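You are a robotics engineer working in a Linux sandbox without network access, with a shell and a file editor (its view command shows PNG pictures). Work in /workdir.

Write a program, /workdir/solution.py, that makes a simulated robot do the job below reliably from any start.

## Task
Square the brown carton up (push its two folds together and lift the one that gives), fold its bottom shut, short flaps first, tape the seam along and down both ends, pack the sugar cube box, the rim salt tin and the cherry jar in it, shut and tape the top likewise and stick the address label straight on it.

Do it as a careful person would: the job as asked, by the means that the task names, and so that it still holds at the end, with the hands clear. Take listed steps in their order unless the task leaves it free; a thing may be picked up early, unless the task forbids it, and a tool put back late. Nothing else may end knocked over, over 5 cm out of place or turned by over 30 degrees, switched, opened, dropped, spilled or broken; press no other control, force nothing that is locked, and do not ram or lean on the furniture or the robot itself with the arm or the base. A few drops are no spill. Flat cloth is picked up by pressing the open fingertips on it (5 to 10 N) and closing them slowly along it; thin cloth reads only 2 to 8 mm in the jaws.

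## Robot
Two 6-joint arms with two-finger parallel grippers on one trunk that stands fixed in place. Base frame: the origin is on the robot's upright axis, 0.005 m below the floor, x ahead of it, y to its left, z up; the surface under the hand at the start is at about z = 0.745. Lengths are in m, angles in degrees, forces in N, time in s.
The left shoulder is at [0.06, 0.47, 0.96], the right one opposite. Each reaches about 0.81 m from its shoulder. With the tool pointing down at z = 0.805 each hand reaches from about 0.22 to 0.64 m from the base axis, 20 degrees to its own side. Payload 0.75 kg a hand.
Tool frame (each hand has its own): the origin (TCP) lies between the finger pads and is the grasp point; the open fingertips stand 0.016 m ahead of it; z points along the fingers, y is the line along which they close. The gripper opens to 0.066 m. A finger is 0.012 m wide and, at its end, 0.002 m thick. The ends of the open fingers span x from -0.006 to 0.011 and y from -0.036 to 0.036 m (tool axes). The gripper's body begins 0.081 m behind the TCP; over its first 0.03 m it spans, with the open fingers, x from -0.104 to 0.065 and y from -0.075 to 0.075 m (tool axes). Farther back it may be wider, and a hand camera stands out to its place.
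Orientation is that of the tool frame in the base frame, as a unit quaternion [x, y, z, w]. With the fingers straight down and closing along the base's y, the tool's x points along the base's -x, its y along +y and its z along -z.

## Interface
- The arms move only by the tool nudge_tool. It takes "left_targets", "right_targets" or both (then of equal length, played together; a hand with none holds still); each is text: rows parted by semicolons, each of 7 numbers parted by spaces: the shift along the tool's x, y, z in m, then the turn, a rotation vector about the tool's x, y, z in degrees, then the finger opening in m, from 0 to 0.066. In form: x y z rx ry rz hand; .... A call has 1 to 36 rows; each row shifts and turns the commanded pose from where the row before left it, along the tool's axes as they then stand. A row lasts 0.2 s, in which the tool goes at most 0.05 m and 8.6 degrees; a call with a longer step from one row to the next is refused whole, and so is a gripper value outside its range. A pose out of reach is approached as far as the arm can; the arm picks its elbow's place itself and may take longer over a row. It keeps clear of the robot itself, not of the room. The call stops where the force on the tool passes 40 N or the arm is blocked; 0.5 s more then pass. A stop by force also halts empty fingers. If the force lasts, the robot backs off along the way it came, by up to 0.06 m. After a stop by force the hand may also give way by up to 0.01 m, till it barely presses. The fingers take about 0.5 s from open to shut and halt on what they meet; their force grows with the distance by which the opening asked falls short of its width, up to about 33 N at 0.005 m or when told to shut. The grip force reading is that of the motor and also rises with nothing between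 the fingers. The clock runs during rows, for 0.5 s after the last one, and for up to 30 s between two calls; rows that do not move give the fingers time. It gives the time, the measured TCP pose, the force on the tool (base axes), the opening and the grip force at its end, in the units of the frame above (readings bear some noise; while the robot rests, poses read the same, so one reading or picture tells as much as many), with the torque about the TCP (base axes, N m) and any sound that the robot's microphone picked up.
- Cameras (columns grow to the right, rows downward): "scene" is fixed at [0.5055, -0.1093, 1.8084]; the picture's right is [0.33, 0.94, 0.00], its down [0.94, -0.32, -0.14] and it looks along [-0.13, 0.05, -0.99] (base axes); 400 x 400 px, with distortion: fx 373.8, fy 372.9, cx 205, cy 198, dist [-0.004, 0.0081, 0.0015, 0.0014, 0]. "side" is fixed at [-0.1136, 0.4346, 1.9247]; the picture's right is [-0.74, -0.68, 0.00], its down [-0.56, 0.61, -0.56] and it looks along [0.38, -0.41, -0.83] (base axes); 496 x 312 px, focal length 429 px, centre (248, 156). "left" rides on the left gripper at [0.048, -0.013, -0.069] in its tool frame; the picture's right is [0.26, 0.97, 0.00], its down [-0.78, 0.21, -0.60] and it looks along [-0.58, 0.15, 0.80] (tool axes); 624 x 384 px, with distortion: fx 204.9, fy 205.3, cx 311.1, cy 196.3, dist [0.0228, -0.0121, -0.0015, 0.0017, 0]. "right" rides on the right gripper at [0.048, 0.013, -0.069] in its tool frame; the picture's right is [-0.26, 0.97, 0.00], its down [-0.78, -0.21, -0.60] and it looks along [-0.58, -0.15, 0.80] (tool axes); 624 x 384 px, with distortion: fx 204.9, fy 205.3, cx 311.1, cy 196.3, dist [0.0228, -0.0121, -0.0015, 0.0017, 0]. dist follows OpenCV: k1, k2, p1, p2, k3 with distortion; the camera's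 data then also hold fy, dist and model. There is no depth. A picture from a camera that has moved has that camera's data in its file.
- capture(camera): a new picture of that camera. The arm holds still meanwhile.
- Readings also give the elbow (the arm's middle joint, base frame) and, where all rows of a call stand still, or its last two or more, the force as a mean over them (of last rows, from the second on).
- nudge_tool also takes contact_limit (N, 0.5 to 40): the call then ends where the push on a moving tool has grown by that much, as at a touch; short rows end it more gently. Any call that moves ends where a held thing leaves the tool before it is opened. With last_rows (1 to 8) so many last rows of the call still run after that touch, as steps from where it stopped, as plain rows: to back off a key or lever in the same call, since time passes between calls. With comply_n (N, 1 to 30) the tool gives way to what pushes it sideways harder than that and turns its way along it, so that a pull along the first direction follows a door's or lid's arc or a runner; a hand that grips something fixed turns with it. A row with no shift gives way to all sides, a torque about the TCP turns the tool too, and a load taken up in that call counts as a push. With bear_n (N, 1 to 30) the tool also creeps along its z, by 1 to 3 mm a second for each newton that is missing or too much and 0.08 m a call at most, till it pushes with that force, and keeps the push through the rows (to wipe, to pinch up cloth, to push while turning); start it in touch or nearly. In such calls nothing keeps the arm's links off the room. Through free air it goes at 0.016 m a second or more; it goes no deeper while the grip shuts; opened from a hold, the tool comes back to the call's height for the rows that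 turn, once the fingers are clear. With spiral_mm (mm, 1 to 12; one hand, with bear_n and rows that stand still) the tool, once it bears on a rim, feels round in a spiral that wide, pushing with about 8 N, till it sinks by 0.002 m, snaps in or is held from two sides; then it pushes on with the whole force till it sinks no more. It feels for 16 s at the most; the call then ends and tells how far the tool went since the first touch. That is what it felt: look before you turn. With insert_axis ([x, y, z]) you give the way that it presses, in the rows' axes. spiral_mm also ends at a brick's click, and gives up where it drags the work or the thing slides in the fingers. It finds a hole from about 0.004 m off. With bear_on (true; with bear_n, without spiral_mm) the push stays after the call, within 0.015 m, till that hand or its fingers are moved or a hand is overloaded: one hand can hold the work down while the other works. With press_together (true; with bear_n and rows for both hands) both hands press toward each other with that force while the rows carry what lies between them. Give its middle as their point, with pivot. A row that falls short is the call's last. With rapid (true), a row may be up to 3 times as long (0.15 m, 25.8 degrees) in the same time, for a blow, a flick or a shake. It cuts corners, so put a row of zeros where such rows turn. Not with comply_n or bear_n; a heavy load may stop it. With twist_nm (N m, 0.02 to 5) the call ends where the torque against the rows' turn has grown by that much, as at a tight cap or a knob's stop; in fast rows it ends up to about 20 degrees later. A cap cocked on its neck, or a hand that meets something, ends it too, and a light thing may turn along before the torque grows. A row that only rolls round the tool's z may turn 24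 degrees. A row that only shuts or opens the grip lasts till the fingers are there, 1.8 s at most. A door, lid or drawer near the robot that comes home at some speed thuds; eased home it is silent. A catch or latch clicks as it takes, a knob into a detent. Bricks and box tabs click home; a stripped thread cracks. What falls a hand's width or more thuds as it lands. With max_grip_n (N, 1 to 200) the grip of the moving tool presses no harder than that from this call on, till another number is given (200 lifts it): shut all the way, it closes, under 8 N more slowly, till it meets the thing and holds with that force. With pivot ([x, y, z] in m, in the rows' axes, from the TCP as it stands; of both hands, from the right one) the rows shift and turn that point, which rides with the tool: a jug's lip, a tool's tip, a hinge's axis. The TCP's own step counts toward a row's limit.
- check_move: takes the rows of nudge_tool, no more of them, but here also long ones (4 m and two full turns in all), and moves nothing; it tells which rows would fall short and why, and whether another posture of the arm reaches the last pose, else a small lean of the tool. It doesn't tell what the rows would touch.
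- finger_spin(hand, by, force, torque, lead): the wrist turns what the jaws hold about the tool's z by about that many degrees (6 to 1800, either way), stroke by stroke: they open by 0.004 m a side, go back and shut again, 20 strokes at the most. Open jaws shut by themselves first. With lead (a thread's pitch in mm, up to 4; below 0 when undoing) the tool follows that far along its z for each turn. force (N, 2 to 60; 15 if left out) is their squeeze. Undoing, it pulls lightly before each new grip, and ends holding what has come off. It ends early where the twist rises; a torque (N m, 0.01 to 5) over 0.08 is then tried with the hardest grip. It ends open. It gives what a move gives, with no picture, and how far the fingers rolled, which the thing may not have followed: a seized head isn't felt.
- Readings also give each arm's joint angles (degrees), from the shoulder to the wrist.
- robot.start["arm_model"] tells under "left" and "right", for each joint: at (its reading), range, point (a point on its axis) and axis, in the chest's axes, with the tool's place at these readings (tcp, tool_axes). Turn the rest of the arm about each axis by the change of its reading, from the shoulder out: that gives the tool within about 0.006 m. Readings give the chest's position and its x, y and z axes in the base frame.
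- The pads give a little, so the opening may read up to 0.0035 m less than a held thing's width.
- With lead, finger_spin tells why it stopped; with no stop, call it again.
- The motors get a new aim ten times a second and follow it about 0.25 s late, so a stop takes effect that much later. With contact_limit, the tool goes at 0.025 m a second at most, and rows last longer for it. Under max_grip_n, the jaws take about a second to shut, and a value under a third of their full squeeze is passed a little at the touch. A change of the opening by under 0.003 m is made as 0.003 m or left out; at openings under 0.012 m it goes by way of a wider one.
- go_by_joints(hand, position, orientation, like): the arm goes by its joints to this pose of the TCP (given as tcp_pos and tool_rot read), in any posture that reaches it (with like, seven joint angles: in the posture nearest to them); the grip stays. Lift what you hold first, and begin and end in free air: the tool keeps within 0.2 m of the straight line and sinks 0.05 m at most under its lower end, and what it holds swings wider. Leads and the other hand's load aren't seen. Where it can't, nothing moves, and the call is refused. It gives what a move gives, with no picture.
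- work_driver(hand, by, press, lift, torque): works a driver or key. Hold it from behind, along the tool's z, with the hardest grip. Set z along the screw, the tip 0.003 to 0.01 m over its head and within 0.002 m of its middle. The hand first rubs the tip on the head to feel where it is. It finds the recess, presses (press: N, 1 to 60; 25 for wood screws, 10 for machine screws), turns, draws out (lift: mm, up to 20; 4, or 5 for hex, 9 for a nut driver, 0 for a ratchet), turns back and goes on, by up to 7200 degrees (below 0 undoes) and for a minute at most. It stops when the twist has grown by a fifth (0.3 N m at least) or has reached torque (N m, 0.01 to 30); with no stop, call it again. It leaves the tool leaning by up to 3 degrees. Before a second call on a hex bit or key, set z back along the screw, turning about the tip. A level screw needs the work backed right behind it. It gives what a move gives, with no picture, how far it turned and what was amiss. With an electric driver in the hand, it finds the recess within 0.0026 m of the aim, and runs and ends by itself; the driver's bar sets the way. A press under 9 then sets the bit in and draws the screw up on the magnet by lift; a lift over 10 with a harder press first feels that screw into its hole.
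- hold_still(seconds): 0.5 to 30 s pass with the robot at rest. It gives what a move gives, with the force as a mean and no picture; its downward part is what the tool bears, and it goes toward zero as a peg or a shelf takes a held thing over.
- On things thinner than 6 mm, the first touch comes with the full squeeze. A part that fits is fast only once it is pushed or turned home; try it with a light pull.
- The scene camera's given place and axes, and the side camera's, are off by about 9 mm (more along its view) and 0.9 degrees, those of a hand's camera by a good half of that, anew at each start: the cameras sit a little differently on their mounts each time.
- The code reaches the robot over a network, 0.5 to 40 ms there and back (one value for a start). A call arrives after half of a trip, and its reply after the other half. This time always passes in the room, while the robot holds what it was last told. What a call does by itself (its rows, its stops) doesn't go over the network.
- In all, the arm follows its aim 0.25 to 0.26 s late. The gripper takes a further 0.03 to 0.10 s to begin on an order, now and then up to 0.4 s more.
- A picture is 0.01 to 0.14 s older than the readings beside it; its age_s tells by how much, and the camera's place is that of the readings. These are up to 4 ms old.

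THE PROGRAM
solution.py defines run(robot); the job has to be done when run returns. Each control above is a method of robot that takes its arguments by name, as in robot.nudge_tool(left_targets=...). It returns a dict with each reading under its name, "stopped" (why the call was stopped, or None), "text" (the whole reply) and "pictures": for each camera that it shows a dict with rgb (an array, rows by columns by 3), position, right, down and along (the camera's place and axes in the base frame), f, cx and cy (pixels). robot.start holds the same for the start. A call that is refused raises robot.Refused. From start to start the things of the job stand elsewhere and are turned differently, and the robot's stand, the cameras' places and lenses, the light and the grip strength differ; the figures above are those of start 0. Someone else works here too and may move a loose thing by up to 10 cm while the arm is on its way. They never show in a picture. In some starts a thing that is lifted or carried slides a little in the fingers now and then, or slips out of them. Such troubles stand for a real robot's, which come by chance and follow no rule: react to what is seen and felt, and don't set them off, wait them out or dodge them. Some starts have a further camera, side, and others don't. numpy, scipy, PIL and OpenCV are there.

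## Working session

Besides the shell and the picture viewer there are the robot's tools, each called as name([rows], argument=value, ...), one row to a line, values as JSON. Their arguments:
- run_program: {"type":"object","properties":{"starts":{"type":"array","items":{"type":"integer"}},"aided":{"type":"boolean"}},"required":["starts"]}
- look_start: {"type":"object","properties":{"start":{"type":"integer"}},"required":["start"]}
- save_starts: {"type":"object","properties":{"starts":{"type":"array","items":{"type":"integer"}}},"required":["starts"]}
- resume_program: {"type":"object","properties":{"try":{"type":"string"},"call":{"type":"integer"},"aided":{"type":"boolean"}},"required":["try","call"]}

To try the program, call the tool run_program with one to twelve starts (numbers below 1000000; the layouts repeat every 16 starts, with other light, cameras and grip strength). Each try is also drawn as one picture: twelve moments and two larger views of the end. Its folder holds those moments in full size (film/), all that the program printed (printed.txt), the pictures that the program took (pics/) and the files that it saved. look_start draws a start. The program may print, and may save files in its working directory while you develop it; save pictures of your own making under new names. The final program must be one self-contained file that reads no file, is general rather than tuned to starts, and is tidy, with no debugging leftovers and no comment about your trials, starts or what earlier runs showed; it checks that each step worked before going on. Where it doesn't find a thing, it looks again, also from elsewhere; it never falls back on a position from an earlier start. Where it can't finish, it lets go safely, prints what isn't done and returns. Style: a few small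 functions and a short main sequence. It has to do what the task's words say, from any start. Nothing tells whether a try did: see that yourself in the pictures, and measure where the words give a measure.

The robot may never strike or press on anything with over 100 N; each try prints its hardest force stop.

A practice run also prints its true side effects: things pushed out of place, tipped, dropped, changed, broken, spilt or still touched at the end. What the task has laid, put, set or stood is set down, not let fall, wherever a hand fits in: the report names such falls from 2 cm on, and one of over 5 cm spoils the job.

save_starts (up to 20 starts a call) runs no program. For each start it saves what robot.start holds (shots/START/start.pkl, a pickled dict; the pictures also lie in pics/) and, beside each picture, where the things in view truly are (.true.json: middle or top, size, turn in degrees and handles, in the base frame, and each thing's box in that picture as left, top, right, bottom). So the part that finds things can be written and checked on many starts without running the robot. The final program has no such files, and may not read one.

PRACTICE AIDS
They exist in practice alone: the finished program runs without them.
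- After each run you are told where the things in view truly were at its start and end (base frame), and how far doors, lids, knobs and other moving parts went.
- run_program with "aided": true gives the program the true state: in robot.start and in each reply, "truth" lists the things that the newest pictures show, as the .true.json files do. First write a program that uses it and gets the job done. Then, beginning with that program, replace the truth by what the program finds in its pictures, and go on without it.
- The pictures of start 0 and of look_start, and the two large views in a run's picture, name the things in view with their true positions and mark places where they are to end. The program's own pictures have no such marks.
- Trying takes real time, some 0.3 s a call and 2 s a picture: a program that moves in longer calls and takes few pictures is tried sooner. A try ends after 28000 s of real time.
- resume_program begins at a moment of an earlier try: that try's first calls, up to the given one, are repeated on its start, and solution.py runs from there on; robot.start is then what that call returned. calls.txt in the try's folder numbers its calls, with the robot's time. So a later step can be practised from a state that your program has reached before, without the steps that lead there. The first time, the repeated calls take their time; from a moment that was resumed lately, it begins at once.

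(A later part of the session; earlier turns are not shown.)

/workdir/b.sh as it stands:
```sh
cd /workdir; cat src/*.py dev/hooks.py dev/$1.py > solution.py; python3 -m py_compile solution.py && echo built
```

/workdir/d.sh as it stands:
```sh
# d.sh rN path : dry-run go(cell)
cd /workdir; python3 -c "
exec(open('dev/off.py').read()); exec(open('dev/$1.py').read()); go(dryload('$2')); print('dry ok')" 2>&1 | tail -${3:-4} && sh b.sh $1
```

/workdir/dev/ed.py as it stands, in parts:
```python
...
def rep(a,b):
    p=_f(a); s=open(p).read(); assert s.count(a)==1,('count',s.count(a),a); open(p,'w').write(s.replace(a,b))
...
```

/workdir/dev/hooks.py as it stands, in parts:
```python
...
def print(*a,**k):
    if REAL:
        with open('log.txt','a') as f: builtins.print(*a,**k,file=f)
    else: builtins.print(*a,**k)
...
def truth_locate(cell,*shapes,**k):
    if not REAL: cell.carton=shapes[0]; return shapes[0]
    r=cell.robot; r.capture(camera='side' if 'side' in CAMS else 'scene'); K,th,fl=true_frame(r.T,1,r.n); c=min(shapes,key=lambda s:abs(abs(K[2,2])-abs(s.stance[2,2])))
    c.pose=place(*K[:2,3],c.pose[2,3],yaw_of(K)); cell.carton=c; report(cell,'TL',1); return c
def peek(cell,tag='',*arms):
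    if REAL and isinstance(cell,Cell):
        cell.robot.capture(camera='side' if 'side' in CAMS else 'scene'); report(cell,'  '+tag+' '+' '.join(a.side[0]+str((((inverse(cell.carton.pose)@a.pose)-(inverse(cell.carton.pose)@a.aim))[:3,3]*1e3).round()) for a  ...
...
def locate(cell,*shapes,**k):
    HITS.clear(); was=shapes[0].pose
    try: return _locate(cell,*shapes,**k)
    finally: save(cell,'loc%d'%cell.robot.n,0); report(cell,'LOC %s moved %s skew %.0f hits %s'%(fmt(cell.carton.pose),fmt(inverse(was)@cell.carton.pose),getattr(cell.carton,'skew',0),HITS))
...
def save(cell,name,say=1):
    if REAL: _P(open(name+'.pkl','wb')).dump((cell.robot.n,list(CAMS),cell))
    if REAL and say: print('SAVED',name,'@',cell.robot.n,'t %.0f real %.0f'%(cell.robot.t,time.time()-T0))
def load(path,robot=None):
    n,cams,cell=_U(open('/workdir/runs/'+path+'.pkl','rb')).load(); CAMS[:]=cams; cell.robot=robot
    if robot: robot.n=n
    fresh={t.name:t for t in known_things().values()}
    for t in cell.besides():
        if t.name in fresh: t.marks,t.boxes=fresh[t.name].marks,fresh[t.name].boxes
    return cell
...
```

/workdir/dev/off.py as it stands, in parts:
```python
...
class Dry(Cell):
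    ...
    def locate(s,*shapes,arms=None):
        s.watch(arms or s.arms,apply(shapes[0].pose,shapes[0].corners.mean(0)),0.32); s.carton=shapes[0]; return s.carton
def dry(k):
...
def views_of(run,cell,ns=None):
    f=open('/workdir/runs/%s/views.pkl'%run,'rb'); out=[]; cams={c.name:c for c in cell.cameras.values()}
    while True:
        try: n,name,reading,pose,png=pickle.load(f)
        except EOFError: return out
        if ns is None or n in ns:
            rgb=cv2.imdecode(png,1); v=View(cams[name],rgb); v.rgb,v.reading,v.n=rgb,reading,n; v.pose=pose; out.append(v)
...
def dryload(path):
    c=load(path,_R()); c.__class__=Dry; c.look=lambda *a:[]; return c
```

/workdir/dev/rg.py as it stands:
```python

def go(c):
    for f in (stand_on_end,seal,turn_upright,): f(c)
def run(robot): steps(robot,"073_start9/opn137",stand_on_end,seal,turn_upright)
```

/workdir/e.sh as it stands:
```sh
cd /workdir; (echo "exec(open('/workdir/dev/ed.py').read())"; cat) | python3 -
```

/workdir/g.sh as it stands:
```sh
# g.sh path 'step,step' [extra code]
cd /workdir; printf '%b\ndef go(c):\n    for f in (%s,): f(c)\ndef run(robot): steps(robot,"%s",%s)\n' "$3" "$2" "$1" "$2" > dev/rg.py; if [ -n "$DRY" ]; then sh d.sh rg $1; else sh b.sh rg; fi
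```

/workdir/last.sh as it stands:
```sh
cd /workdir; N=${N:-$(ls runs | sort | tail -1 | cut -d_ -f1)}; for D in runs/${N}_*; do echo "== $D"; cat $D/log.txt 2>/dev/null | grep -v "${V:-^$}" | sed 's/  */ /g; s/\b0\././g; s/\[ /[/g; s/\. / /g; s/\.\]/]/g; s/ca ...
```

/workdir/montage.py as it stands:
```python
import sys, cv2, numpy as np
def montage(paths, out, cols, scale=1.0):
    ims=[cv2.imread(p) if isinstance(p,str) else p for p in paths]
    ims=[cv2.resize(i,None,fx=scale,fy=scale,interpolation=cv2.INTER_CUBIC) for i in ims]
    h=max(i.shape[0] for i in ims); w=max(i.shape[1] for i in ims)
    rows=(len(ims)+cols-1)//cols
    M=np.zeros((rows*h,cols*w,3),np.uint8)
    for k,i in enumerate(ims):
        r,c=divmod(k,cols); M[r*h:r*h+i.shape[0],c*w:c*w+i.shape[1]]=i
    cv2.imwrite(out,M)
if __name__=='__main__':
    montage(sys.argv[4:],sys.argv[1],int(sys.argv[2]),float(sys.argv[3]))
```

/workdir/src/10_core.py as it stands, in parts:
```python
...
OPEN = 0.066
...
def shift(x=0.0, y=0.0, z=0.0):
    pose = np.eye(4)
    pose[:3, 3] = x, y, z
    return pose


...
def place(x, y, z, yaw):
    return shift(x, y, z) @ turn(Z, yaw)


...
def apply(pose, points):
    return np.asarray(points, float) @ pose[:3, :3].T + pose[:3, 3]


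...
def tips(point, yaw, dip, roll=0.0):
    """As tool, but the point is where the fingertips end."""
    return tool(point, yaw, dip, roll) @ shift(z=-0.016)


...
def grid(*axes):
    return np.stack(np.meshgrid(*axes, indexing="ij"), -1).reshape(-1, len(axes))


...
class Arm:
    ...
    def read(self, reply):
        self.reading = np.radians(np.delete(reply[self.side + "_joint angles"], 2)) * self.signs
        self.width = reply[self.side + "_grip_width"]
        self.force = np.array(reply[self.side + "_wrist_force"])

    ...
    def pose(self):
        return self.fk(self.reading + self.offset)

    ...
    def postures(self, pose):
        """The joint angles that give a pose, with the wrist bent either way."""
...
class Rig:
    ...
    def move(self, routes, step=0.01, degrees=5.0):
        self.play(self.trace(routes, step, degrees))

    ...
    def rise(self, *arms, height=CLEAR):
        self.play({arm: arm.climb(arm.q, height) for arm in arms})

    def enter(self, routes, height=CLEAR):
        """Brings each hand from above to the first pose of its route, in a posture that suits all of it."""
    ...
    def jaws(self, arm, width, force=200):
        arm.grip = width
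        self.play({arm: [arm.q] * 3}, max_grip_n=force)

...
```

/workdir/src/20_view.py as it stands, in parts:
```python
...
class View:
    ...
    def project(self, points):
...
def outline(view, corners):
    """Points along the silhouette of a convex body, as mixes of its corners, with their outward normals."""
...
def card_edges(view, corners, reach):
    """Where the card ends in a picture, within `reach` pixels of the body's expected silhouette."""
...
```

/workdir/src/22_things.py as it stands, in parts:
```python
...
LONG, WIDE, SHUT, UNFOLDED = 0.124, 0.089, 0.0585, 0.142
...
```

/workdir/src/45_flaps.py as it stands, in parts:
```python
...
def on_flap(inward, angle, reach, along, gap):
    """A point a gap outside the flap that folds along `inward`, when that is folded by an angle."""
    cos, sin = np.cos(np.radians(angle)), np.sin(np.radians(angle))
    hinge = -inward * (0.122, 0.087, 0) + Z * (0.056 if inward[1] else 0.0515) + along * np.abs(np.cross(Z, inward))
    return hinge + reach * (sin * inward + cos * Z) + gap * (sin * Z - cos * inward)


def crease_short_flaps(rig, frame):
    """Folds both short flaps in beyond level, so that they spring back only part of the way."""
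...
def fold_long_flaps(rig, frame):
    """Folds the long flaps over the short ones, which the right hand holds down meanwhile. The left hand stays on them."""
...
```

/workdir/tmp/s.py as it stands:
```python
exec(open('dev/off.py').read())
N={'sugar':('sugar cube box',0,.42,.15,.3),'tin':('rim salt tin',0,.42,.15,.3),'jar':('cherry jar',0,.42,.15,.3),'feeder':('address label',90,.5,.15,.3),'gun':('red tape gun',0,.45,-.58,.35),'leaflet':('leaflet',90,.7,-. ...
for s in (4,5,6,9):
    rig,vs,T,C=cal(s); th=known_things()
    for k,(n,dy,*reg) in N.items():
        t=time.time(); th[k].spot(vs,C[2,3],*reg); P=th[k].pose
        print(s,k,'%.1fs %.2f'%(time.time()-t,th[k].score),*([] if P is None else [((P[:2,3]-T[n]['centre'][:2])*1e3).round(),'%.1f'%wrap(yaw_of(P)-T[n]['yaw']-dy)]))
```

View /workdir/runs/084_start9/film.png

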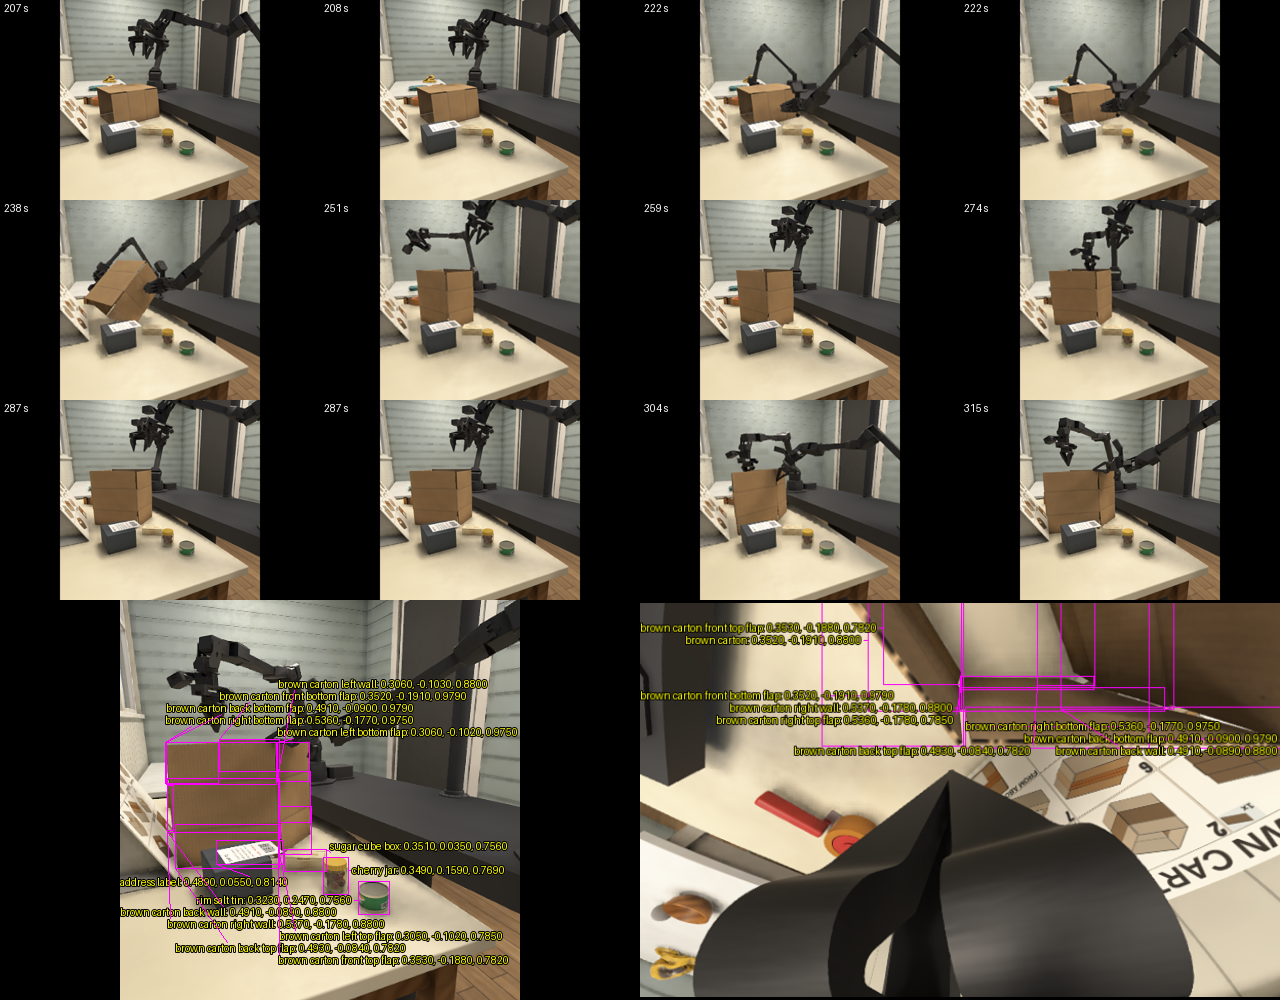

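```bash
cd /workdir && cat > tmp/x.txt <<'E'
def t(cell):
    c=truth_locate(cell,cell.carton); l,r=cell.arms; F=c.frame
    pinch=F@tips((0.03,0.087,0.108),0,90,0); r.grip=.05; l.grip=0
    route=[F@tips(on_flap(X,a,0.064,0,g+0.003),0,np.interp(a,(0,90),(35,55))) for a,g in [(0,.03)]+[(a,0) for a in (0,5,10,15,20,25,30,40,50,70,90,110,85,55,30)]]
    cell.enter({r:[shift(z=.06)@pinch,pinch],l:route}); cell.move({r:[pinch]}); cell.jaws(r,0); peek(cell,'pinched',r)
    for i,p in enumerate(route[1:]): cell.move({l:[p]}); peek(cell,'s%d'%i,l)
    cell.jaws(r,.05); peek(cell,'free'); cell.rise(l,r); peek(cell,'up')
E
DRY=1 sh g.sh 084_start9/placed0 't' "$(cat tmp/x.txt)"
```

```text
                  ~~~~~~~~~^^^^^^^
  File "/workdir/src/10_core.py", line 248, in entry
    raise Failed("the %s arm does not reach" % self.side)
Failed: the right arm does not reach
built
```

```bash
cd /workdir && sed -i 's/tips((0.03,0.087,0.108),0,90,0)/tips((0.03,0.087,0.108),0,90,0)@turn(X,0)/; s/\[shift(z=.06)@pinch,pinch\]/[shift(z=.045)@pinch,pinch]/' tmp/x.txt; cat > tmp/q.py <<'E'
exec(open('dev/off.py').read())
c=dryload('084_start9/placed0'); F=c.carton.frame
for side in (1,-1):
  for x in (-.03,0,.03,.06,.09):
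    print(side,x,[(dip,roll) for dip in (70,80,90,100,110,120) for roll in (0,180) if all(c.right.postures(shift(z=z)@F@tips((x,side*.087,.108),0,dip,roll)) for z in (0,.045))])
E
python3 tmp/q.py
```

```text
1 -0.03 [(70, 0), (70, 180), (80, 0), (80, 180), (90, 0), (90, 180)]
1 0 [(70, 0), (70, 180), (80, 0), (80, 180)]
1 0.03 [(70, 0), (70, 180), (80, 0), (80, 180)]
1 0.06 [(70, 0), (70, 180)]
1 0.09 [(70, 0), (70, 180)]
-1 -0.03 [(70, 0), (70, 180), (80, 0), (80, 180), (90, 0), (90, 180), (100, 0), (100, 180), (110, 0), (110, 180), (120, 0), (120, 180)]
-1 0 [(70, 0), (70, 180), (80, 0), (80, 180), (90, 0), (90, 180), (100, 0), (100, 180), (110, 0), (110, 180), (120, 0), (120, 180)]
-1 0.03 [(70, 0), (70, 180), (80, 0), (80, 180), (90, 0), (90, 180), (100, 0), (100, 180), (110, 0), (110, 180), (120, 0), (120, 180)]
-1 0.06 [(70, 0), (70, 180), (80, 0), (80, 180), (90, 0), (90, 180), (100, 0), (100, 180), (110, 0), (110, 180), (120, 0), (120, 180)]
-1 0.09 [(70, 0), (70, 180), (80, 0), (80, 180), (90, 0), (90, 180), (100, 0), (100, 180), (110, 0), (110, 180), (120, 0), (120, 180)]
```

```bash
cd /workdir && sed -i 's/tips((0.03,0.087,0.108),0,90,0)@turn(X,0)/tips((0.06,0.087,0.108),0,70,0)/' tmp/x.txt; DRY=1 sh g.sh 084_start9/placed0 't' "$(cat tmp/x.txt)"
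```

```text
dry ok
built
```

resume_program(try="084_start9", call=180, aided=true)

```text
start 9: the program ran to its end; ended at 322 s after 42 calls; force stops 0; side effects: none; picture: runs/085_start9/film.png
truly, at the start (base frame, m): brown carton middle [0.25, -0.17, 0.741], turned -92.0 degrees; sugar cube box middle [0.351, 0.035, 0.756], turned -36.0 degrees; brown carton inside top [0.201, -0.169, 0.828], turned -92.0 degrees; rim salt tin middle [0.323, 0.247, 0.756], turned 69.0 degrees; cherry jar middle [0.349, 0.159, 0.769], turned 45.0 degrees; address label middle [0.489, 0.055, 0.814], turned -91.0 degrees; label feeder middle [0.515, 0.055, 0.777], turned -91.0 degrees; brown carton left top flap middle [0.346, -0.138, 0.748], turned to 0.0 degrees (shut 90.0, open 0.0); brown carton left wall middle [0.251, -0.135, 0.748], turned to 2.0 degrees (shut 90.0, open 0.0); brown carton front top flap middle [0.349, -0.173, 0.741], turned to 0.0 degrees (shut 90.0, open 0.0); brown carton left bottom flap middle [0.156, -0.133, 0.748], turned to 0.0 degrees (shut 90.0, open 0.0); brown carton back top flap middle [0.344, -0.343, 0.751], turned to 0.0 degrees (shut 90.0, open 0.0); brown carton back wall middle [0.245, -0.34, 0.751], turned to 178.0 degrees (shut 90.0, open 0.0); brown carton front bottom flap middle [0.151, -0.168, 0.741], turned to 0.0 degrees (shut 90.0, open 0.0); brown carton back bottom flap middle [0.147, -0.337, 0.751], turned to 0.0 degrees (shut 90.0, open 0.0)
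truly, at the end (base frame, m): brown carton middle [0.385, -0.285, 0.881], turned -41.0 degrees; sugar cube box middle [0.351, 0.035, 0.756], turned -36.0 degrees; brown carton inside top [0.441, -0.219, 0.93], turned -41.0 degrees; rim salt tin middle [0.323, 0.247, 0.756], turned 69.0 degrees; cherry jar middle [0.349, 0.159, 0.769], turned 45.0 degrees; address label middle [0.489, 0.055, 0.814], turned -91.0 degrees; brown carton back bottom flap middle [0.483, -0.143, 0.979], turned to -0.1 degrees (shut 90.0, open 0.0); brown carton left bottom flap middle [0.342, -0.136, 0.976], turned to 1.4 degrees (shut 90.0, open 0.0); brown carton right bottom flap middle [0.527, -0.293, 0.976], turned to -0.0 degrees (shut 90.0, open 0.0); brown carton front bottom flap middle [0.384, -0.285, 0.979], turned to -0.1 degrees (shut 90.0, open 0.0); brown carton back wall middle [0.483, -0.143, 0.881], turned to 84.1 degrees (shut 90.0, open 0.0); brown carton left wall middle [0.341, -0.135, 0.881], turned to 95.9 degrees (shut 90.0, open 0.0); brown carton right wall middle [0.527, -0.293, 0.881], turned to 95.9 degrees (shut 90.0, open 0.0); brown carton left top flap middle [0.341, -0.135, 0.786], turned to 0.0 degrees (shut 90.0, open 0.0); brown carton back top flap middle [0.483, -0.143, 0.782], turned to 0.6 degrees (shut 90.0, open 0.0); leaflet middle [0.689, -0.253, 0.872], turned -96.0 degrees
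truly, parts that move: brown carton left top flap turns from 90 (shut) to 0 (open) degrees: 0 at the start, 0 to 0 on the way, 0 at the end; brown carton left wall turns from 90 (shut) to 0 (open) degrees: 2 at the start, 2 to 118.4 on the way, 95.9 at the end; brown carton front top flap turns from 90 (shut) to 0 (open) degrees: 0 at the start, 0 to 0.3 on the way, 0.2 at the end; brown carton left bottom flap turns from 90 (shut) to 0 (open) degrees: 0 at the start, 0 to 3.8 on the way, 1.4 at the end; brown carton back top flap turns from 90 (shut) to 0 (open) degrees: 0 at the start, 0 to 0.6 on the way, 0.6 at the end; brown carton back wall turns from 90 (shut) to 0 (open) degrees: 178 at the start, 61.6 to 178 on the way, 84.1 at the end; brown carton front bottom flap turns from 90 (shut) to 0 (open) degrees: 0 at the start, -0.1 to 0.2 on the way, -0.1 at the end; brown carton back bottom flap turns from 90 (shut) to 0 (open) degrees: 0 at the start, -0.6 to 0 on the way, -0.1 at the end
```

```bash
cd /workdir && sh last.sh
```

```text
== runs/085_start9
#181 TL err [-  ] yaw -.0 roll -0 tilt .0 th 80 fl 0 0 0 0 | 0 ? 0 0
#188 pinched r[-1 1 -6] err [ 1 ] yaw .1 roll -0 tilt -.0 th 80 fl 0 0 0 0 | 0 0 ? 0
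#190 s0 l[- - -3] err [ 1 ] yaw .2 roll -0 tilt .0 th 80 fl 1 0 0 0 | 0 0 ? 0
#192 s1 l[-1 -2 -2] err [4  ] yaw .5 roll 0 tilt -.0 th 82 fl 2 0 0 0 | 0 0 ? 0
#194 s2 l[- -2 -2] err [9 - ] yaw .7 roll -0 tilt -.0 th 85 fl 2 0 0 0 | 0 0 ? 0
#196 s3 l[-1 -2 -2] err [13 - ] yaw .8 roll -0 tilt -.0 th 88 fl 3 0 0 0 | 0 0 ? 0
#198 s4 l[-1 -2 -1] err [18 - ] yaw .8 roll -0 tilt -.0 th 91 fl 3 0 0 0 | 0 0 ? 0
#200 s5 l[-1 -2 -1] err [23  ] yaw .9 roll -0 tilt -.0 th 95 fl 3 0 0 0 | 0 0 ? 0
#202 s6 l[-1 -2 -] err [28 1 ] yaw .8 roll -0 tilt -.0 th 98 fl 3 0 0 0 | 0 0 ? 0
#204 s7 l[-1 -2 ] err [37 3 ] yaw .9 roll -0 tilt .0 th 104 fl 3 0 0 0 | 0 0 ? 0
#206 s8 l[-1 -4 -] err [44 5 ] yaw .8 roll -0 tilt -.0 th 109 fl 3 0 0 0 | 0 0 ? 0
#208 s9 l[-1 -4 1] err [53 9 ] yaw .8 roll 0 tilt .1 th 115 fl 3 0 0 0 | 0 ? 0 0
#210 s10 l[-3 -5 -] err [57 11 ] yaw .7 roll -0 tilt .0 th 118 fl 1 0 0 0 | 0 ? 0 0
#212 s11 l[ -4 17] err [57 11 ] yaw .6 roll 0 tilt .0 th 118 fl 1 0 0 0 | 0 ? 0 0
#214 s12 l[-2 -3 1] err [57 11 ] yaw .6 roll 0 tilt .0 th 118 fl 1 0 0 0 | 0 ? 0 0
#216 s13 l[-1 -1 -3] err [49 7 ] yaw .6 roll -0 tilt -.0 th 112 fl 1 0 0 0 | 0 0 ? 0
#218 s14 l[- - -4] err [32 2 ] yaw .6 roll -0 tilt -.0 th 100 fl 1 0 0 0 | 0 0 ? 0
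#220 free err [32 2 ] yaw 2.0 roll -0 tilt -.0 th 96 fl 1 0 0 0 | 0 0 ? 0
#222 up err [32 2 ] yaw 2.0 roll -0 tilt .0 th 96 fl 1 0 0 0 | 0 ? ? 0
SAVED t222 @ 222 t 322 real 151
```

```bash
cd /workdir && ls old old/dev | head -80; grep -n "short" old/dev/*.py | head -30
```

```text
old:
dev
src

old/dev:
an1.py
an2.py
an3.py
an4.py
an5.py
an6.py
cart.py
design.py
dry.py
e1.py
e10.py
e11.py
e12.py
e13.py
e14.py
e15.py
e16.py
e17.py
e18.py
e19.py
e2.py
e20.py
e21.py
e22.py
e23.py
e24.py
e25.py
e26.py
e27.py
e28.py
e29.py
e3.py
e30.py
e31.py
e32.py
e33.py
e4.py
e5.py
e6.py
e7.py
e8.py
e9.py
gunlib.py
hooks.py
kin.py
lay.pkl
lib.py
lib0.py
off.py
top.py
vis0.py
world.pkl
old/dev/e15.py:21:    rig.move({R:[shift(z=.18)@R.aim]}); K=where(); save(rig,'short',K=K)
old/dev/e16.py:3:    K=rig.expect=load(rig,'032_start4/short')['K']
old/dev/e16.py:17:    rig.move({R:[shift(z=.16)@R.aim]}); K=where(); save(rig,'short',K=K)
old/dev/e17.py:3:    K=load(rig,'033_start4/short')['K']
old/dev/e17.py:11:    rig.jaws({R:.04}); rig.move({R:[g(K5,.2)]}); K=where(); save(rig,'short',K=K)
old/dev/e18.py:3:    K=rig.expect=load(rig,'034_start4/short')['K']
old/dev/e3.py:29:                if 'short' in o['text'] or o['stopped']:
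old/dev/e3.py:30:                    print(h,i,[l for l in o['text'].split('\n') if 'short' in l],o['stopped'])
```

```bash
cd /workdir && cat old/dev/e15.py old/dev/e16.py | cut -c1-260; for r in 032 033; do cat runs/${r}_start4/printed.txt runs/${r}_start4/log.txt 2>/dev/null | cut -c1-200 | head -50; done
```

```text
def run(robot):
    rig=Rig(Spy(robot)); L,R=rig.left,rig.right
    K=load(rig,'028_start4/up')['K']
    def where():
        show(rig,L,R); return carton_true(rig)
    S=np.linspace(0,1,10)[1:]
    g=lambda K,z:K@tool([0,-.087,z],0,90)
    K5=place(.375,-.19,K[2,3],-22); K4=K5@shift(-.035); rig.expect=K5
    rig.enter({R:[g(K,.17),g(K5,.115)]}); rig.move({R:[g(K,.115)]}); rig.jaws({R:0,L:0})
    rig.move({R:[g(between(K,K4,s),.115) for s in S]+[g(K5,.115)]},step=.008)
    rig.jaws({R:.04}); rig.move({R:[g(K5,.2)]}); K=where(); rig.jaws({R:0})
    l=lambda a,**k:K@tips(flap_point(X,a,**k),-10,30)
    r=lambda a,d=-X,**k:K@tips(flap_point(d,a,**k),0,90)
    A=range(0,91,10)
    rig.enter({L:[l(0,gap=.03),l(70)],R:[r(0,gap=.03),r(90)]})
    rig.move({L:[l(min(a,70)) for a in A],R:[r(a) for a in A]},step=.008); where()
    rig.move({R:[r(a,reach=.06) for a in (100,115,135)]},step=.008); where()
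    rig.move({R:[shift(z=.16)@R.aim],L:[l(0,gap=.03)]}); K=where(); rig.rise(L); rig.swing({L:L.ik(tool([.3,.1,1.15],-60,30))})
    rig.move({R:[r(20,X,reach=.075)]})
    rig.move({R:[r(a,X,reach=.06) for a in (45,60,75,90,100,115,135)]},step=.008); where()
    rig.move({R:[shift(z=.18)@R.aim]}); K=where(); save(rig,'short',K=K)
    L.grip=.066; R.grip=.04
    l=lambda a,**k:K@tips(flap_point(-Y,a,.062,-.03,**k),-50,40)@shift(0,-.034,0)
    r=lambda a,**k:K@tips(flap_point(Y,a,.055,.0,**k),90,42)
    rig.enter({L:[l(0,gap=.08),l(90)],R:[r(0,gap=.03),r(90)]})
    for aa in (A[:4],A[4:7],A[7:]):
        rig.move({L:[l(a-10) for a in aa],R:[r(a) for a in aa]},step=.008); where()
    rig.move({L:[l(90,gap=0)]},step=.008); where()
    rig.move({R:[r(90,gap=.1)]},step=.008); K=where(); save(rig,'shut',K=K)
def run(robot):
    rig=Rig(Spy(robot)); L,R=rig.left,rig.right
    K=rig.expect=load(rig,'032_start4/short')['K']
    def where():
        show(rig,R); return carton_true(rig)
    c=lambda w,z:K@tips([.126-w/2,.03,.0515+z],90,72)
    R.grip=.066; rig.enter({R:[c(.072,.1),c(.07,-.04)]},1.1)
    rig.move({R:[c(.072,-.04)]},step=.008); where()
    for w in (.04,.025,.012):
        R.grip=w; rig.move({R:[c(w,-.04)]*3},step=.008); where()
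    R.grip=.066; rig.move({R:[c(.07,-.04)]*2+[c(.07,.12)]},step=.01); K=where()
    R.grip=.0
    r=lambda a,**k:K@tips(flap_point(X,a,**k),0,min(a+10,90))
    rig.enter({R:[r(31,gap=.03),r(90)]})
    for aa in ((31,45),(60,),(75,90,110,130)):
        rig.move({R:[r(a,gap=.002) for a in aa]},step=.008); where()
    rig.move({R:[shift(z=.16)@R.aim]}); K=where(); save(rig,'short',K=K)
#8  l at [ 0.294 -0.025  1.309] err [-1.7 -0.3  1.5] dq [-0.2  0.1 -0.2 -0.1 -0.2  0.3] F [-3. 12. -1.] w 0.0000
#8  r at [ 0.343 -0.272  1.085] err [ 0.2 -1.3  1.5] dq [-0.1 -0.1 -0.2 -0.1  0.2 -0.3] F [-9. -5. -9.] w 0.0396
   K [ 0.379 -0.192  0.884] yaw -21.2 tilt 0.0 th 87.8 res 0.7 BB=0 FB=0 LB=0 RB=0 BT=0 FT=0 LT=0 RT=0
#16  l at [ 0.307 -0.168  0.986] err [-6.3 -4.  10.8] dq [-0.6 -0.6 -0.4  0.1 -0.2 -0.2] F [-6. 19.  3.] w 0.0000
#16  r at [ 0.432 -0.212  0.96 ] err [ 2.6 -0.8  2.7] dq [-0.1  0.  -0.6 -0.4  0.3  0.1] F [4. 0. 9.] w 0.0000
   K [ 0.377 -0.192  0.884] yaw -21.6 tilt 0.0 th 87.7 res 0.7 BB=0 FB=0 LB=60 RB=85 BT=1 FT=0 LT=0 RT=0
#19  l at [ 0.313 -0.166  0.986] err [-0.4 -1.8 11.3] dq [-0.1 -0.6 -0.4  0.3 -0.2 -0.2] F [-4. 20.  3.] w 0.0000
#19  r at [ 0.451 -0.218  0.915] err [-0.3  2.1  2.2] dq [ 0.2 -0.1 -0.2  0.1  0.1 -0.2] F [2. 4. 9.] w 0.0000
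   K [ 0.384 -0.191  0.884] yaw -21.2 tilt 0.0 th 89.1 res 0.7 BB=0 FB=0 LB=59 RB=130 BT=2 FT=0 RT=0
#22  l at [ 0.225 -0.13   1.016] err [-0.6  0.7  0. ] dq [-0.1 -0.   0.1  0.2  0.3  0.2] F [  1. -21.  -2.] w 0.0000
#22  r at [ 0.452 -0.22   1.073] err [ 1.2 -0.2 -0.2] dq [-0.1  0.1 -0.1 -0.  -0.1 -0.3] F [-18. -10. -11.] w 0.0000
   K [ 0.394 -0.196  0.884] yaw -21.4 tilt 0.0 th 88.5 res 0.6 BB=0 FB=0 LB=31 RB=67 BT=1 LT=0 RT=0
  #28 nudge_tool stopped in row 17 (right hand): the force on the tool passed its limit at 41 N (the readings are from after the stop); the commanded pose is now the measured one 
#29  l at [0.3  0.1  1.15] err [0.4 0.3 0.5] dq [ 0.2 -0.   0.  -0.7 -0.   0.5] F [-1. -2.  1.] w 0.0000
#29  r at [ 0.339 -0.166  0.953] err [-0.1 -0.1  0.5] dq [ 0.   0.  -0.1  0.   0.2 -0.1] F [-1. -2. -1.] w 0.0000
   K [ 0.456 -0.219  0.884] yaw -22.5 tilt 0.0 th 87.5 res 0.7 BB=0 FB=0 LB=31 RB=67 BT=2 FT=-1 LT=0
#32  l at [0.3  0.1  1.15] err [0.4 0.3 0.5] dq [ 0.2 -0.   0.  -0.7 -0.   0.5] F [ 1. -2.  2.] w 0.0000
#32  r at [ 0.339 -0.166  1.131] err [-0.2 -0.2 -1.1] dq [ 0.  -0.1  0.4 -0.  -0.3 -0. ] F [-10. -14. -12.] w 0.0000
   K [ 0.456 -0.22   0.884] yaw -22.4 tilt 0.0 th 87.5 res 0.7 BB=0 FB=0 LB=31 RB=67 BT=2 FT=0 LT=0
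SAVED short at call 34
  #39 nudge_tool stopped in row 12 (left hand): the force on the tool passed its limit at 40 N (the readings are from after the stop); the commanded pose is now the measured one 
#41  l at [ 0.453 -0.108  0.999] err [ 1.2  0.7 -1.1] dq [ 0.1  0.   0.2 -0.  -0.2  0.2] F [ 0.  0. -1.] w 0.0659
#41  r at [ 0.43  -0.324  1.004] err [-0.3  0.2  0. ] dq [ 0.   0.   0.   0.   0.1 -0.1] F [-4.  0. -2.] w 0.0400
   K [ 0.493 -0.22   0.884] yaw -3.2 tilt 0.0 th 88.8 res 0.7 BB=3 FB=2 LB=31 RB=67 BT=0 FT=0 LT=0
  #44 nudge_tool stopped in row 5 (left hand): the force on the tool passed its limit at 40 N (the readings are from after the stop); the commanded pose is now the measured one 
#46  l at [ 0.459 -0.109  1.004] err [ 0.3 -0.1  0.4] dq [ 0.  -0.1  0.2 -0.  -0.3  0.1] F [ 13. -16.   4.] w 0.0659
#46  r at [ 0.437 -0.325  1.   ] err [-0.6  0.3 -0. ] dq [0.  0.  0.  0.  0.2 0. ] F [-2.  1. -2.] w 0.0400
   K [ 0.495 -0.219  0.884] yaw -2.9 tilt 0.0 th 88.8 res 0.7 BB=3 FB=2 LB=31 RB=67 BT=0 FT=0 LT=0
  #49 nudge_tool stopped in row 5 (left hand): the force on the tool passed its limit at 40 N (the readings are from after the stop); the commanded pose is now the measured one 
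#51  l at [ 0.466 -0.11   0.998] err [ 0.  -0.1 -1.5] dq [ 0.   0.   0.3 -0.1 -0.3  0.1] F [ 12. -15.   3.] w 0.0659
#51  r at [ 0.444 -0.326  0.992] err [-0.6  0.3 -0. ] dq [0.  0.  0.  0.  0.2 0. ] F [-2.  1. -3.] w 0.0400
   K [ 0.499 -0.221  0.884] yaw -3.1 tilt 0.0 th 88.8 res 0.7 BB=2 FB=2 LB=31 RB=67 BT=0 FT=0 LT=0
  #54 nudge_tool stopped in row 8 (left hand): the force on the tool passed its limit at 40 N (the readings are from after the stop); the commanded pose is now the measured one 
#55  l at [ 0.467 -0.123  0.981] err [ 0.9  0.8 -1.5] dq [ 0.1  0.1  0.  -0.   0.1  0. ] F [-6. 10. -5.] w 0.0659
#55  r at [ 0.449 -0.342  0.991] err [  4.4 -15.3  -1.3] dq [-2.1  0.   0.  -0.7  0.  -0.5] F [ 5. -3.  3.] w 0.0400
   K [ 0.499 -0.233  0.884] yaw -1.2 tilt 0.0 th 88.8 res 0.7 BB=2 FB=2 LB=31 RB=67 BT=0 FT=1 LT=0
#58  l at [ 0.497 -0.099  0.978] err [30.3 25.3 -4.8] dq [2.9 0.1 0.  1.5 1.1 2.5] F [ 4. 17. -3.] w 0.0640
#58  r at [ 0.455 -0.296  1.053] err [ 16.2 -37.5   1. ] dq [-4.9 -0.7  0.1 -1.9 -0.5 -1.2] F [ -9. -26.   2.] w 0.0377
   K [ 0.519 -0.23   0.906] yaw -3.6 tilt 16.5 th 89.0 res 0.6 BB=3 FB=2 LB=31 RB=67 BT=0 FT=1 LT=0 RT=0
SAVED shut at call 60
#4  r at [ 0.563 -0.229  0.95 ] err [13.9 -0.  38.1] dq [-0.6 -2.6 -2.   0.4 -0.6 -1.2] F [20.  6. 33.] w 0.0659
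   K [ 0.468 -0.218  0.891] yaw -22.5 tilt 4.1 th 87.7 res 0.5 BB=0 FB=0 LB=31 RB=100 BT=6 FT=-4 RT=0
#7  r at [ 0.573 -0.232  0.952] err [ 8.9  2.7 40.4] dq [-0.2 -3.2 -1.4  0.5 -0.4 -0.6] F [-18.  -5.  17.] w 0.0407
   K [ 0.467 -0.217  0.89 ] yaw -22.4 tilt 3.4 th 87.7 res 0.6 BB=0 FB=0 LB=31 RB=100 BT=6 FT=-4 RT=0
#10  r at [ 0.579 -0.235  0.952] err [ 8.2  2.8 40.1] dq [-0.2 -3.  -1.7  0.7  0.1 -0.6] F [-18.  -8.  17.] w 0.0259
   K [ 0.466 -0.217  0.89 ] yaw -22.5 tilt 3.3 th 87.7 res 0.7 BB=0 FB=0 LB=31 RB=101 BT=6 FT=-4 RT=0
#13  r at [ 0.585 -0.237  0.952] err [ 7.9  2.9 40.7] dq [-0.2 -3.2 -1.4  0.9 -0.3 -0.5] F [-19.  -8.  17.] w 0.0144
   K [ 0.467 -0.217  0.891] yaw -22.4 tilt 3.6 th 87.7 res 0.7 BB=0 FB=0 LB=31 RB=103 BT=6 FT=-4 RT=0
#16  r at [ 0.549 -0.229  1.074] err [-0.9 -0.3  2.6] dq [ 0.1 -0.3  0.1 -0.4  0.   0.1] F [-25. -11. -13.] w 0.0659
   K [ 0.456 -0.222  0.884] yaw -20.1 tilt 0.0 th 87.7 res 0.7 BB=0 FB=0 LB=31 RB=69 BT=1 FT=0 RT=0
#22  r at [ 0.38  -0.192  1.002] err [-0.3  2.3  1.1] dq [ 0.3  0.1 -0.3 -0.2  0.1  0.1] F [ -9. -11.  -1.] w 0.0000
   K [ 0.462 -0.223  0.884] yaw -20.5 tilt 0.0 th 87.5 res 0.7 BB=0 FB=0 LB=42 RB=69 BT=1 FT=0 LT=0
#25  r at [ 0.393 -0.197  0.99 ] err [-1.4  2.3  2. ] dq [ 0.4 -0.  -0.3 -0.2  0.3  0.1] F [-11.  -8.  -0.] w 0.0000
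   K [ 0.462 -0.223  0.884] yaw -20.4 tilt 0.0 th 87.5 res 0.7 BB=0 FB=0 LB=56 RB=69 BT=1 FT=0 LT=0
#28  r at [ 0.395 -0.199  0.91 ] err [0.1 0.6 2.1] dq [ 0.2 -0.3 -0.  -0.3  0.   0.3] F [4. 2. 9.] w 0.0000
   K [ 0.461 -0.224  0.884] yaw -20.3 tilt 0.0 th 87.7 res 0.7 BB=0 FB=0 LB=135 RB=69 BT=0 FT=0 LT=0 RT=0
#31  r at [ 0.394 -0.199  1.068] err [-1.   1.5  0.1] dq [ 0.2  0.3 -0.4  0.1  0.5  0.3] F [-13. -13.  -9.] w 0.0000
   K [ 0.445 -0.216  0.884] yaw -21.1 tilt 0.0 th 87.7 res 0.7 BB=0 FB=0 LB=70 RB=69 BT=0 FT=0 LT=0
SAVED short at call 33
```

```bash
cd /workdir && cat src/20_view.py dev/vw.py; python3 dev/vw.py 084_start9 loc180 178 180
```

```text
# ---------------------------------------------------------------- cameras

class Camera:
    """A camera, its seat (on the tool, or in the room if it has no arm) and the tone in which it shows card."""

    def __init__(self, name, start, arm=None):
        data = start["pictures"][name]
        self.name, self.arm, self.card = name, arm, None
        self.focal = np.array([data["f"], data.get("fy", data["f"])])
        self.centre = np.array([data["cx"], data["cy"]]) - 0.5
        self.dist = np.array(data.get("dist", np.zeros(5)), float)
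        self.seat = shift(*data["position"])
        self.seat[:3, :3] = Rotation.from_matrix(np.column_stack([data["right"], data["down"], data["along"]])).as_matrix()
        if arm:
            self.seat = inverse(arm.pose) @ self.seat

    def look(self, robot):
        return View(self, robot.capture(camera=self.name)["pictures"][self.name]["rgb"])


class View:
    """One picture, as logarithms of its colours, and the place it was taken from."""

    def __init__(self, camera, rgb):
        self.camera = camera
        self.tone = np.log(cv2.GaussianBlur(rgb.astype(np.float32), (0, 0), 0.8) + 6)
        self.reading = camera.arm and camera.arm.reading
        self.settle()

    def settle(self):
        """Places the view by what is now known about its camera and arm."""
        arm = self.camera.arm
        self.pose = arm.fk(self.reading + arm.offset) @ self.camera.seat if arm else self.camera.seat

    @cached_property
    def card(self):
        """How much each pixel looks like card; what looks like the robot stays unknown."""
        relative = self.tone - self.camera.card
        card = np.clip(1 + (relative[..., 0] - relative[..., 2]) / 0.36, -0.1, 1.1)
        dark = ((relative[..., 0] < -0.55) & (card < 0.45)).astype(np.uint8)
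        card[cv2.dilate(cv2.erode(dark, np.ones((5, 5))), np.ones((9, 9))) > 0] = np.nan
        return card

    def project(self, points):
        x, y, z = np.moveaxis((points - self.pose[:3, 3]) @ self.pose[:3, :3], -1, 0)
        x, y = np.where(z > 0.01, (x, y), 9) / np.maximum(z, 0.01)
        k1, k2, p1, p2, k3 = self.camera.dist
        r = np.minimum(x * x + y * y, 4)
        gain = 1 + r * (k1 + r * (k2 + r * k3)) + 2 * np.clip(p1 * y + p2 * x, -0.1, 0.1)
        return np.stack([x * gain + p2 * r, y * gain + p1 * r], -1) * self.camera.focal + self.camera.centre


def sample(image, pixels):
    """The image's values at any array of pixels; not a number outside it."""
    flat = np.clip(pixels, -9, 9999).astype(np.float32).reshape(-1, pixels.shape[-2], 2)
    values = cv2.remap(image, flat, None, cv2.INTER_LINEAR, borderValue=(np.nan,) * 4)
    return values.reshape(pixels.shape[:-1] + image.shape[2:])


def outline(view, corners):
    """Points along the silhouette of a convex body, as mixes of its corners, with their outward normals."""
    rays = corners - view.pose[:3, 3]
    ahead = unit(np.sum(rays / np.linalg.norm(rays, axis=1)[:, None], 0))
    across = np.linalg.svd([ahead])[2][1:]
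    ring = cv2.convexHull((rays @ across.T / np.maximum(rays @ ahead, 1e-3)[:, None]).astype(np.float32), returnPoints=False)[:, 0]
    single, mixes, steps = np.eye(len(corners)), [], []
    for a, b in zip(ring, np.roll(ring, 1)):
        for share in np.linspace(0.05, 0.95, int(np.linalg.norm(corners[a] - corners[b]) / 0.012)):
            mixes.append(single[a] + share * (single[b] - single[a]))
            steps.append(0.001 * unit(corners[b] - corners[a]))
    points = np.array(mixes) @ corners
    pixels = view.project(points)
    normals = (view.project(points + steps) - pixels)[:, ::-1] * (1, -1)
    outward = pixels - view.project(0.99 * points + 0.01 * corners.mean(0))
    normals *= (np.sign(np.sum(normals * outward, 1)) / (np.linalg.norm(normals, axis=1) + 1e-9))[:, None]
    return np.array(mixes), pixels, normals


def card_edges(view, corners, reach):
    """Where the card ends in a picture, within `reach` pixels of the body's expected silhouette."""
    mixes, pixels, normals = outline(view, corners)
    steps = np.arange(-reach - 3, reach + 3.1, 0.5)
    profiles = sample(view.card, pixels[:, None] + normals[:, None] * steps[:, None])
    falls = np.nan_to_num(sliding_window_view(profiles, 13, axis=1) @ np.sign(np.arange(6, -7, -1)) / 6)
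    best = np.argmax(falls - 0.15 * np.abs(steps[6:-6]) / max(reach, 10), 1)
    seen = falls.max(1) > 0.5
    return mixes[seen], (pixels + normals * steps[6:-6][best, None])[seen], normals[seen]


def fit_edges(views, body, spread, reaches, further=list):
    """Fits the numbers that `body` turns into corners to the card's edges. Gives them, and how many edge points agree."""
    guess = np.zeros(len(spread))
    for reach in reaches:
        found = [card_edges(view, body(guess * spread), reach) for view in views]

        def misses(trial):
            corners = body(trial * spread)
            return [np.sum((view.project(mixes @ corners) - pixels) * normals, 1)
                    for view, (mixes, pixels, normals) in zip(views, found)]

        def costs(trial):
            miss = np.hstack(misses(trial)) / max(0.7, reach / 6)
            return np.r_[np.sign(miss) * np.sqrt(np.log1p(miss ** 2)), trial, further()]

        guess = least_squares(costs, guess, max_nfev=8).x
    return guess * spread, np.sum(np.abs(np.hstack(misses(guess))) < 2)


# ---------------------------------------------------------------- finding things by their looks

WARM, RED, GREEN, YELLOW, BRIGHT = np.array([[1, 0, -1], [1, -1, 0], [-1, 1, 0], [0, 1, -1], [0, 1, 0]], np.float32)


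def ring(radius, z, x=0.0, y=0.0, count=16):
    angles = np.arange(count) * 2 * np.pi / count
    return np.c_[x + radius * np.cos(angles), y + radius * np.sin(angles), np.full(count, z)]


def line(x0, x1, y, z, count=8):
    return np.linspace((x0, y, z), (x1, y, z), count)


def border(x0, x1, y0, y1, z, gap):
    """Points just inside the sides of a level rectangle, and points just outside them."""
    xs, ys = np.linspace(x0, x1, 7)[1:-1], np.linspace(y0, y1, 7)[1:-1]
    return [np.array([(x, y, z) for x in xs for y in (y0 - out, y1 + out)] + [(x, y, z) for y in ys for x in (x0 - out, x1 + out)])
            for out in (-gap, gap)]


def likeness(views, marks, spots, floor):
    """How well the best views show a thing at each spot (x, y, yaw), from 0 to 1.

    A mark is two rows of points on the thing, the colour in which the first should exceed the second
    (None: any), and by how much."""
    cos, sin = np.cos(np.radians(spots[:, 2:])), np.sin(np.radians(spots[:, 2:]))
    scores = np.ones((len(views), len(spots)))
    for score, view in zip(scores, views):
        alive = np.arange(len(spots))
        for inner, outer, colour, contrast in marks:
            x, y, z = np.r_[inner, outer].T
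            for i in np.array_split(alive, 1 + len(alive) // 2000) if len(alive) else []:
                points = [spots[i, :1] + cos[i] * x - sin[i] * y, spots[i, 1:2] + sin[i] * x + cos[i] * y, floor + z + 0 * cos[i]]
                tones = sample(view.tone, view.project(np.stack(points, -1)))
                step = np.nan_to_num(tones[:, :len(inner)] - tones[:, len(inner):])
                step = np.abs(step).max(-1) if colour is None else step @ colour
                score[i] *= np.tanh(np.maximum(1.25 * step / contrast - 0.25, 0)).mean(1)
            alive = np.flatnonzero(score)
    return np.sort(scores ** (1 / len(marks)), 0)[-3:].mean(0)


def search(views, marks, floor, xs, ys, yaws):
    """The pose at which a thing shows best in a region, and its likeness there. The first two marks guide the search."""
    spots = grid(xs, ys, yaws)
    scores = likeness(views, marks[:2], spots, floor)
    around = grid(*[(axis[1] - axis[0]) * np.array([-1, 0, 1]) if len(axis) > 1 else [0] for axis in (xs, ys, yaws)])
    for keep, scale in ((400, 0.33), (40, 0.33), (20, 0.2), (10, 0.12), (5, 0.07), (3, 0.04)):
        spots = (spots[np.argsort(scores)[-keep:], None] + scale * around).reshape(-1, 3)
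        scores = likeness(views, marks, spots, floor)
    x, y, yaw = spots[np.argmax(scores)]
    return place(x, y, floor, yaw), scores.max()
# usage: vw.py run pkl n0 n1 [scale]: views with card map and believed carton
exec(open('dev/off.py').read())
run,pk,n0,n1=sys.argv[1:5]; c=load(run+'/'+pk); ims=[]
for v in views_of(run,c,range(int(n0),int(n1)+1)):
    im=v.rgb[...,::-1].copy(); cv2.putText(im,str(v.n),(5,25),0,.9,(0,0,255),2); ims.append(im)
    if os.environ.get('C'): k=v.card; m=np.repeat((np.nan_to_num(k).clip(0,1)*255).astype(np.uint8)[...,None],3,2); m[np.isnan(k)]=(200,0,0); ims.append(m)
montage(ims,'tmp/v.png',int(os.environ.get('COLS',6 if os.environ.get('C') else 3)),float(sys.argv[5]) if len(sys.argv)>5 else .35)
```

View /workdir/tmp/v.png

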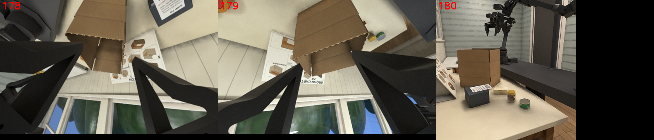

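```bash
cd /workdir && cat > dev/ov.py <<'E'
# usage: ov.py run n dx dy dyaw skew : overlay of fitted (blue) and true (green) carton, edge points red
exec(open('dev/off.py').read())
run,n=sys.argv[1],int(sys.argv[2]); dx,dy,dyaw,sk=map(float,sys.argv[3:7]); c=load(run+'/loc%d'%n); k=c.carton; ims=[]
fit=apply(k.pose,k.corners+np.radians(k.skew)*k.shear); tru=apply(k.pose@place(dx/1e3,dy/1e3,0,dyaw),k.corners+np.radians(sk)*k.shear)
for v in views_of(run,c,range(n-2,n+1)):
    u=v.project(fit); m=u.mean(0); s=400/(np.ptp(u,axis=0).max()*1.3); M=np.array([[s,0,200-s*m[0]],[0,s,200-s*m[1]]]); im=cv2.warpAffine(v.rgb[...,::-1].copy(),M,(400,400),flags=cv2.INTER_CUBIC)
    P=lambda q:tuple((M@np.r_[q,1]).round().astype(int))
    for cs,col in ((fit,(255,0,0)),(tru,(0,200,0))):
        for q in outline(v,cs)[1]: cv2.circle(im,P(q),1,col,-1)
    for q in card_edges(v,fit,5)[1]: cv2.circle(im,P(q),1,(0,0,255),-1)
    ims.append(im)
montage(ims,'tmp/v.png',3,1)
E
python3 dev/ov.py 084_start9 180 1 -6 -3.5 10
```

```text
(no output)
```

View /workdir/tmp/v.png

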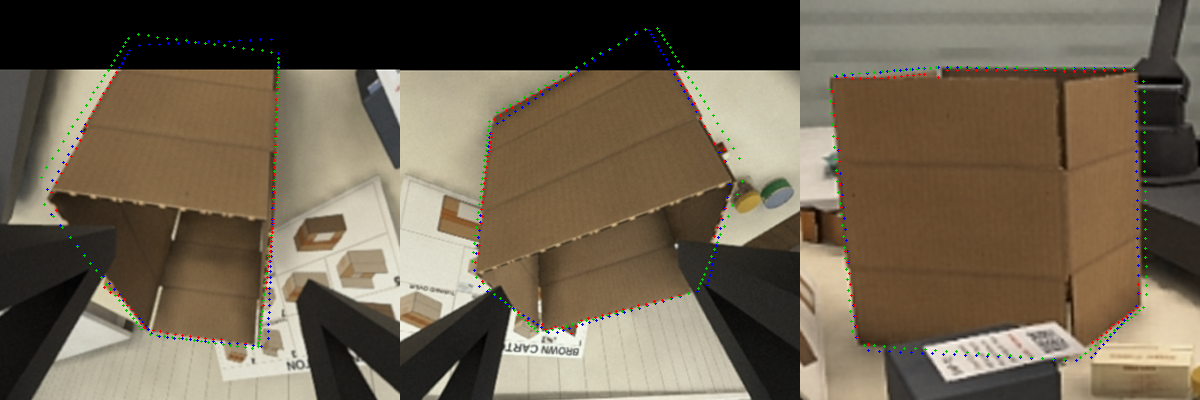

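```bash
cd /workdir && sh e.sh <<'E'
rep("""        own = grid((-LONG, LONG), (-WIDE, WIDE), (-below, above))
""","""        own = np.r_[grid((-LONG, LONG), (-0.084, 0.084), (0.004 - below, above - 0.004)), grid((-0.119, 0.119), (-WIDE, WIDE), (-below, above))]
""")
rep("apply(shapes[0].pose, shapes[0].corners.mean(0)), 0.32, swerve)","apply(shapes[0].pose, 0.06 * Z), 0.37, swerve)")
rep("""    left.grip = right.grip = 0.0
    stages = [(0, 0.03)""","""    left.grip = right.grip = OPEN
    stages = [(0, 0.03)""")
rep("""    rig.move(routes, step=0.012)
""","""    for a, b in ((0, 2), (2, 3), (3, 4), (4, 6), (6, 9), (9, 14), (14, 99)):
        rig.move({arm: route[a:b] for arm, route in routes.items()}, step=0.008)
        peek(rig, "crease", *rig.arms)
""")
E
sed -i 's/apply(shapes\[0\].pose,shapes\[0\].corners.mean(0)),0.32/apply(shapes[0].pose,.06*Z),0.37/' dev/off.py
cat > tmp/x.txt <<'E'
def t(cell):
    F=cell.carton.frame; cell.locate(cell.carton); crease_short_flaps(cell,F); cell.locate(cell.carton); save(cell,'creased'); fold_long_flaps(cell,cell.carton.frame); peek(cell,'end')
E
DRY=1 sh g.sh 084_start9/placed0 't' "$(cat tmp/x.txt)"; sed -i 's/    fresh={t.name:t for t in known_things/    c=cell.carton\n    if isinstance(c,Carton): cell.carton=Carton(c.pose,c.roll,*c.ends); cell.carton.skew=c.skew\n&/' dev/hooks.py; DRY=1 sh g.sh 084_start9/placed0 't' "$(cat tmp/x.txt)"
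```

```text
dry ok
built
dry ok
built
```

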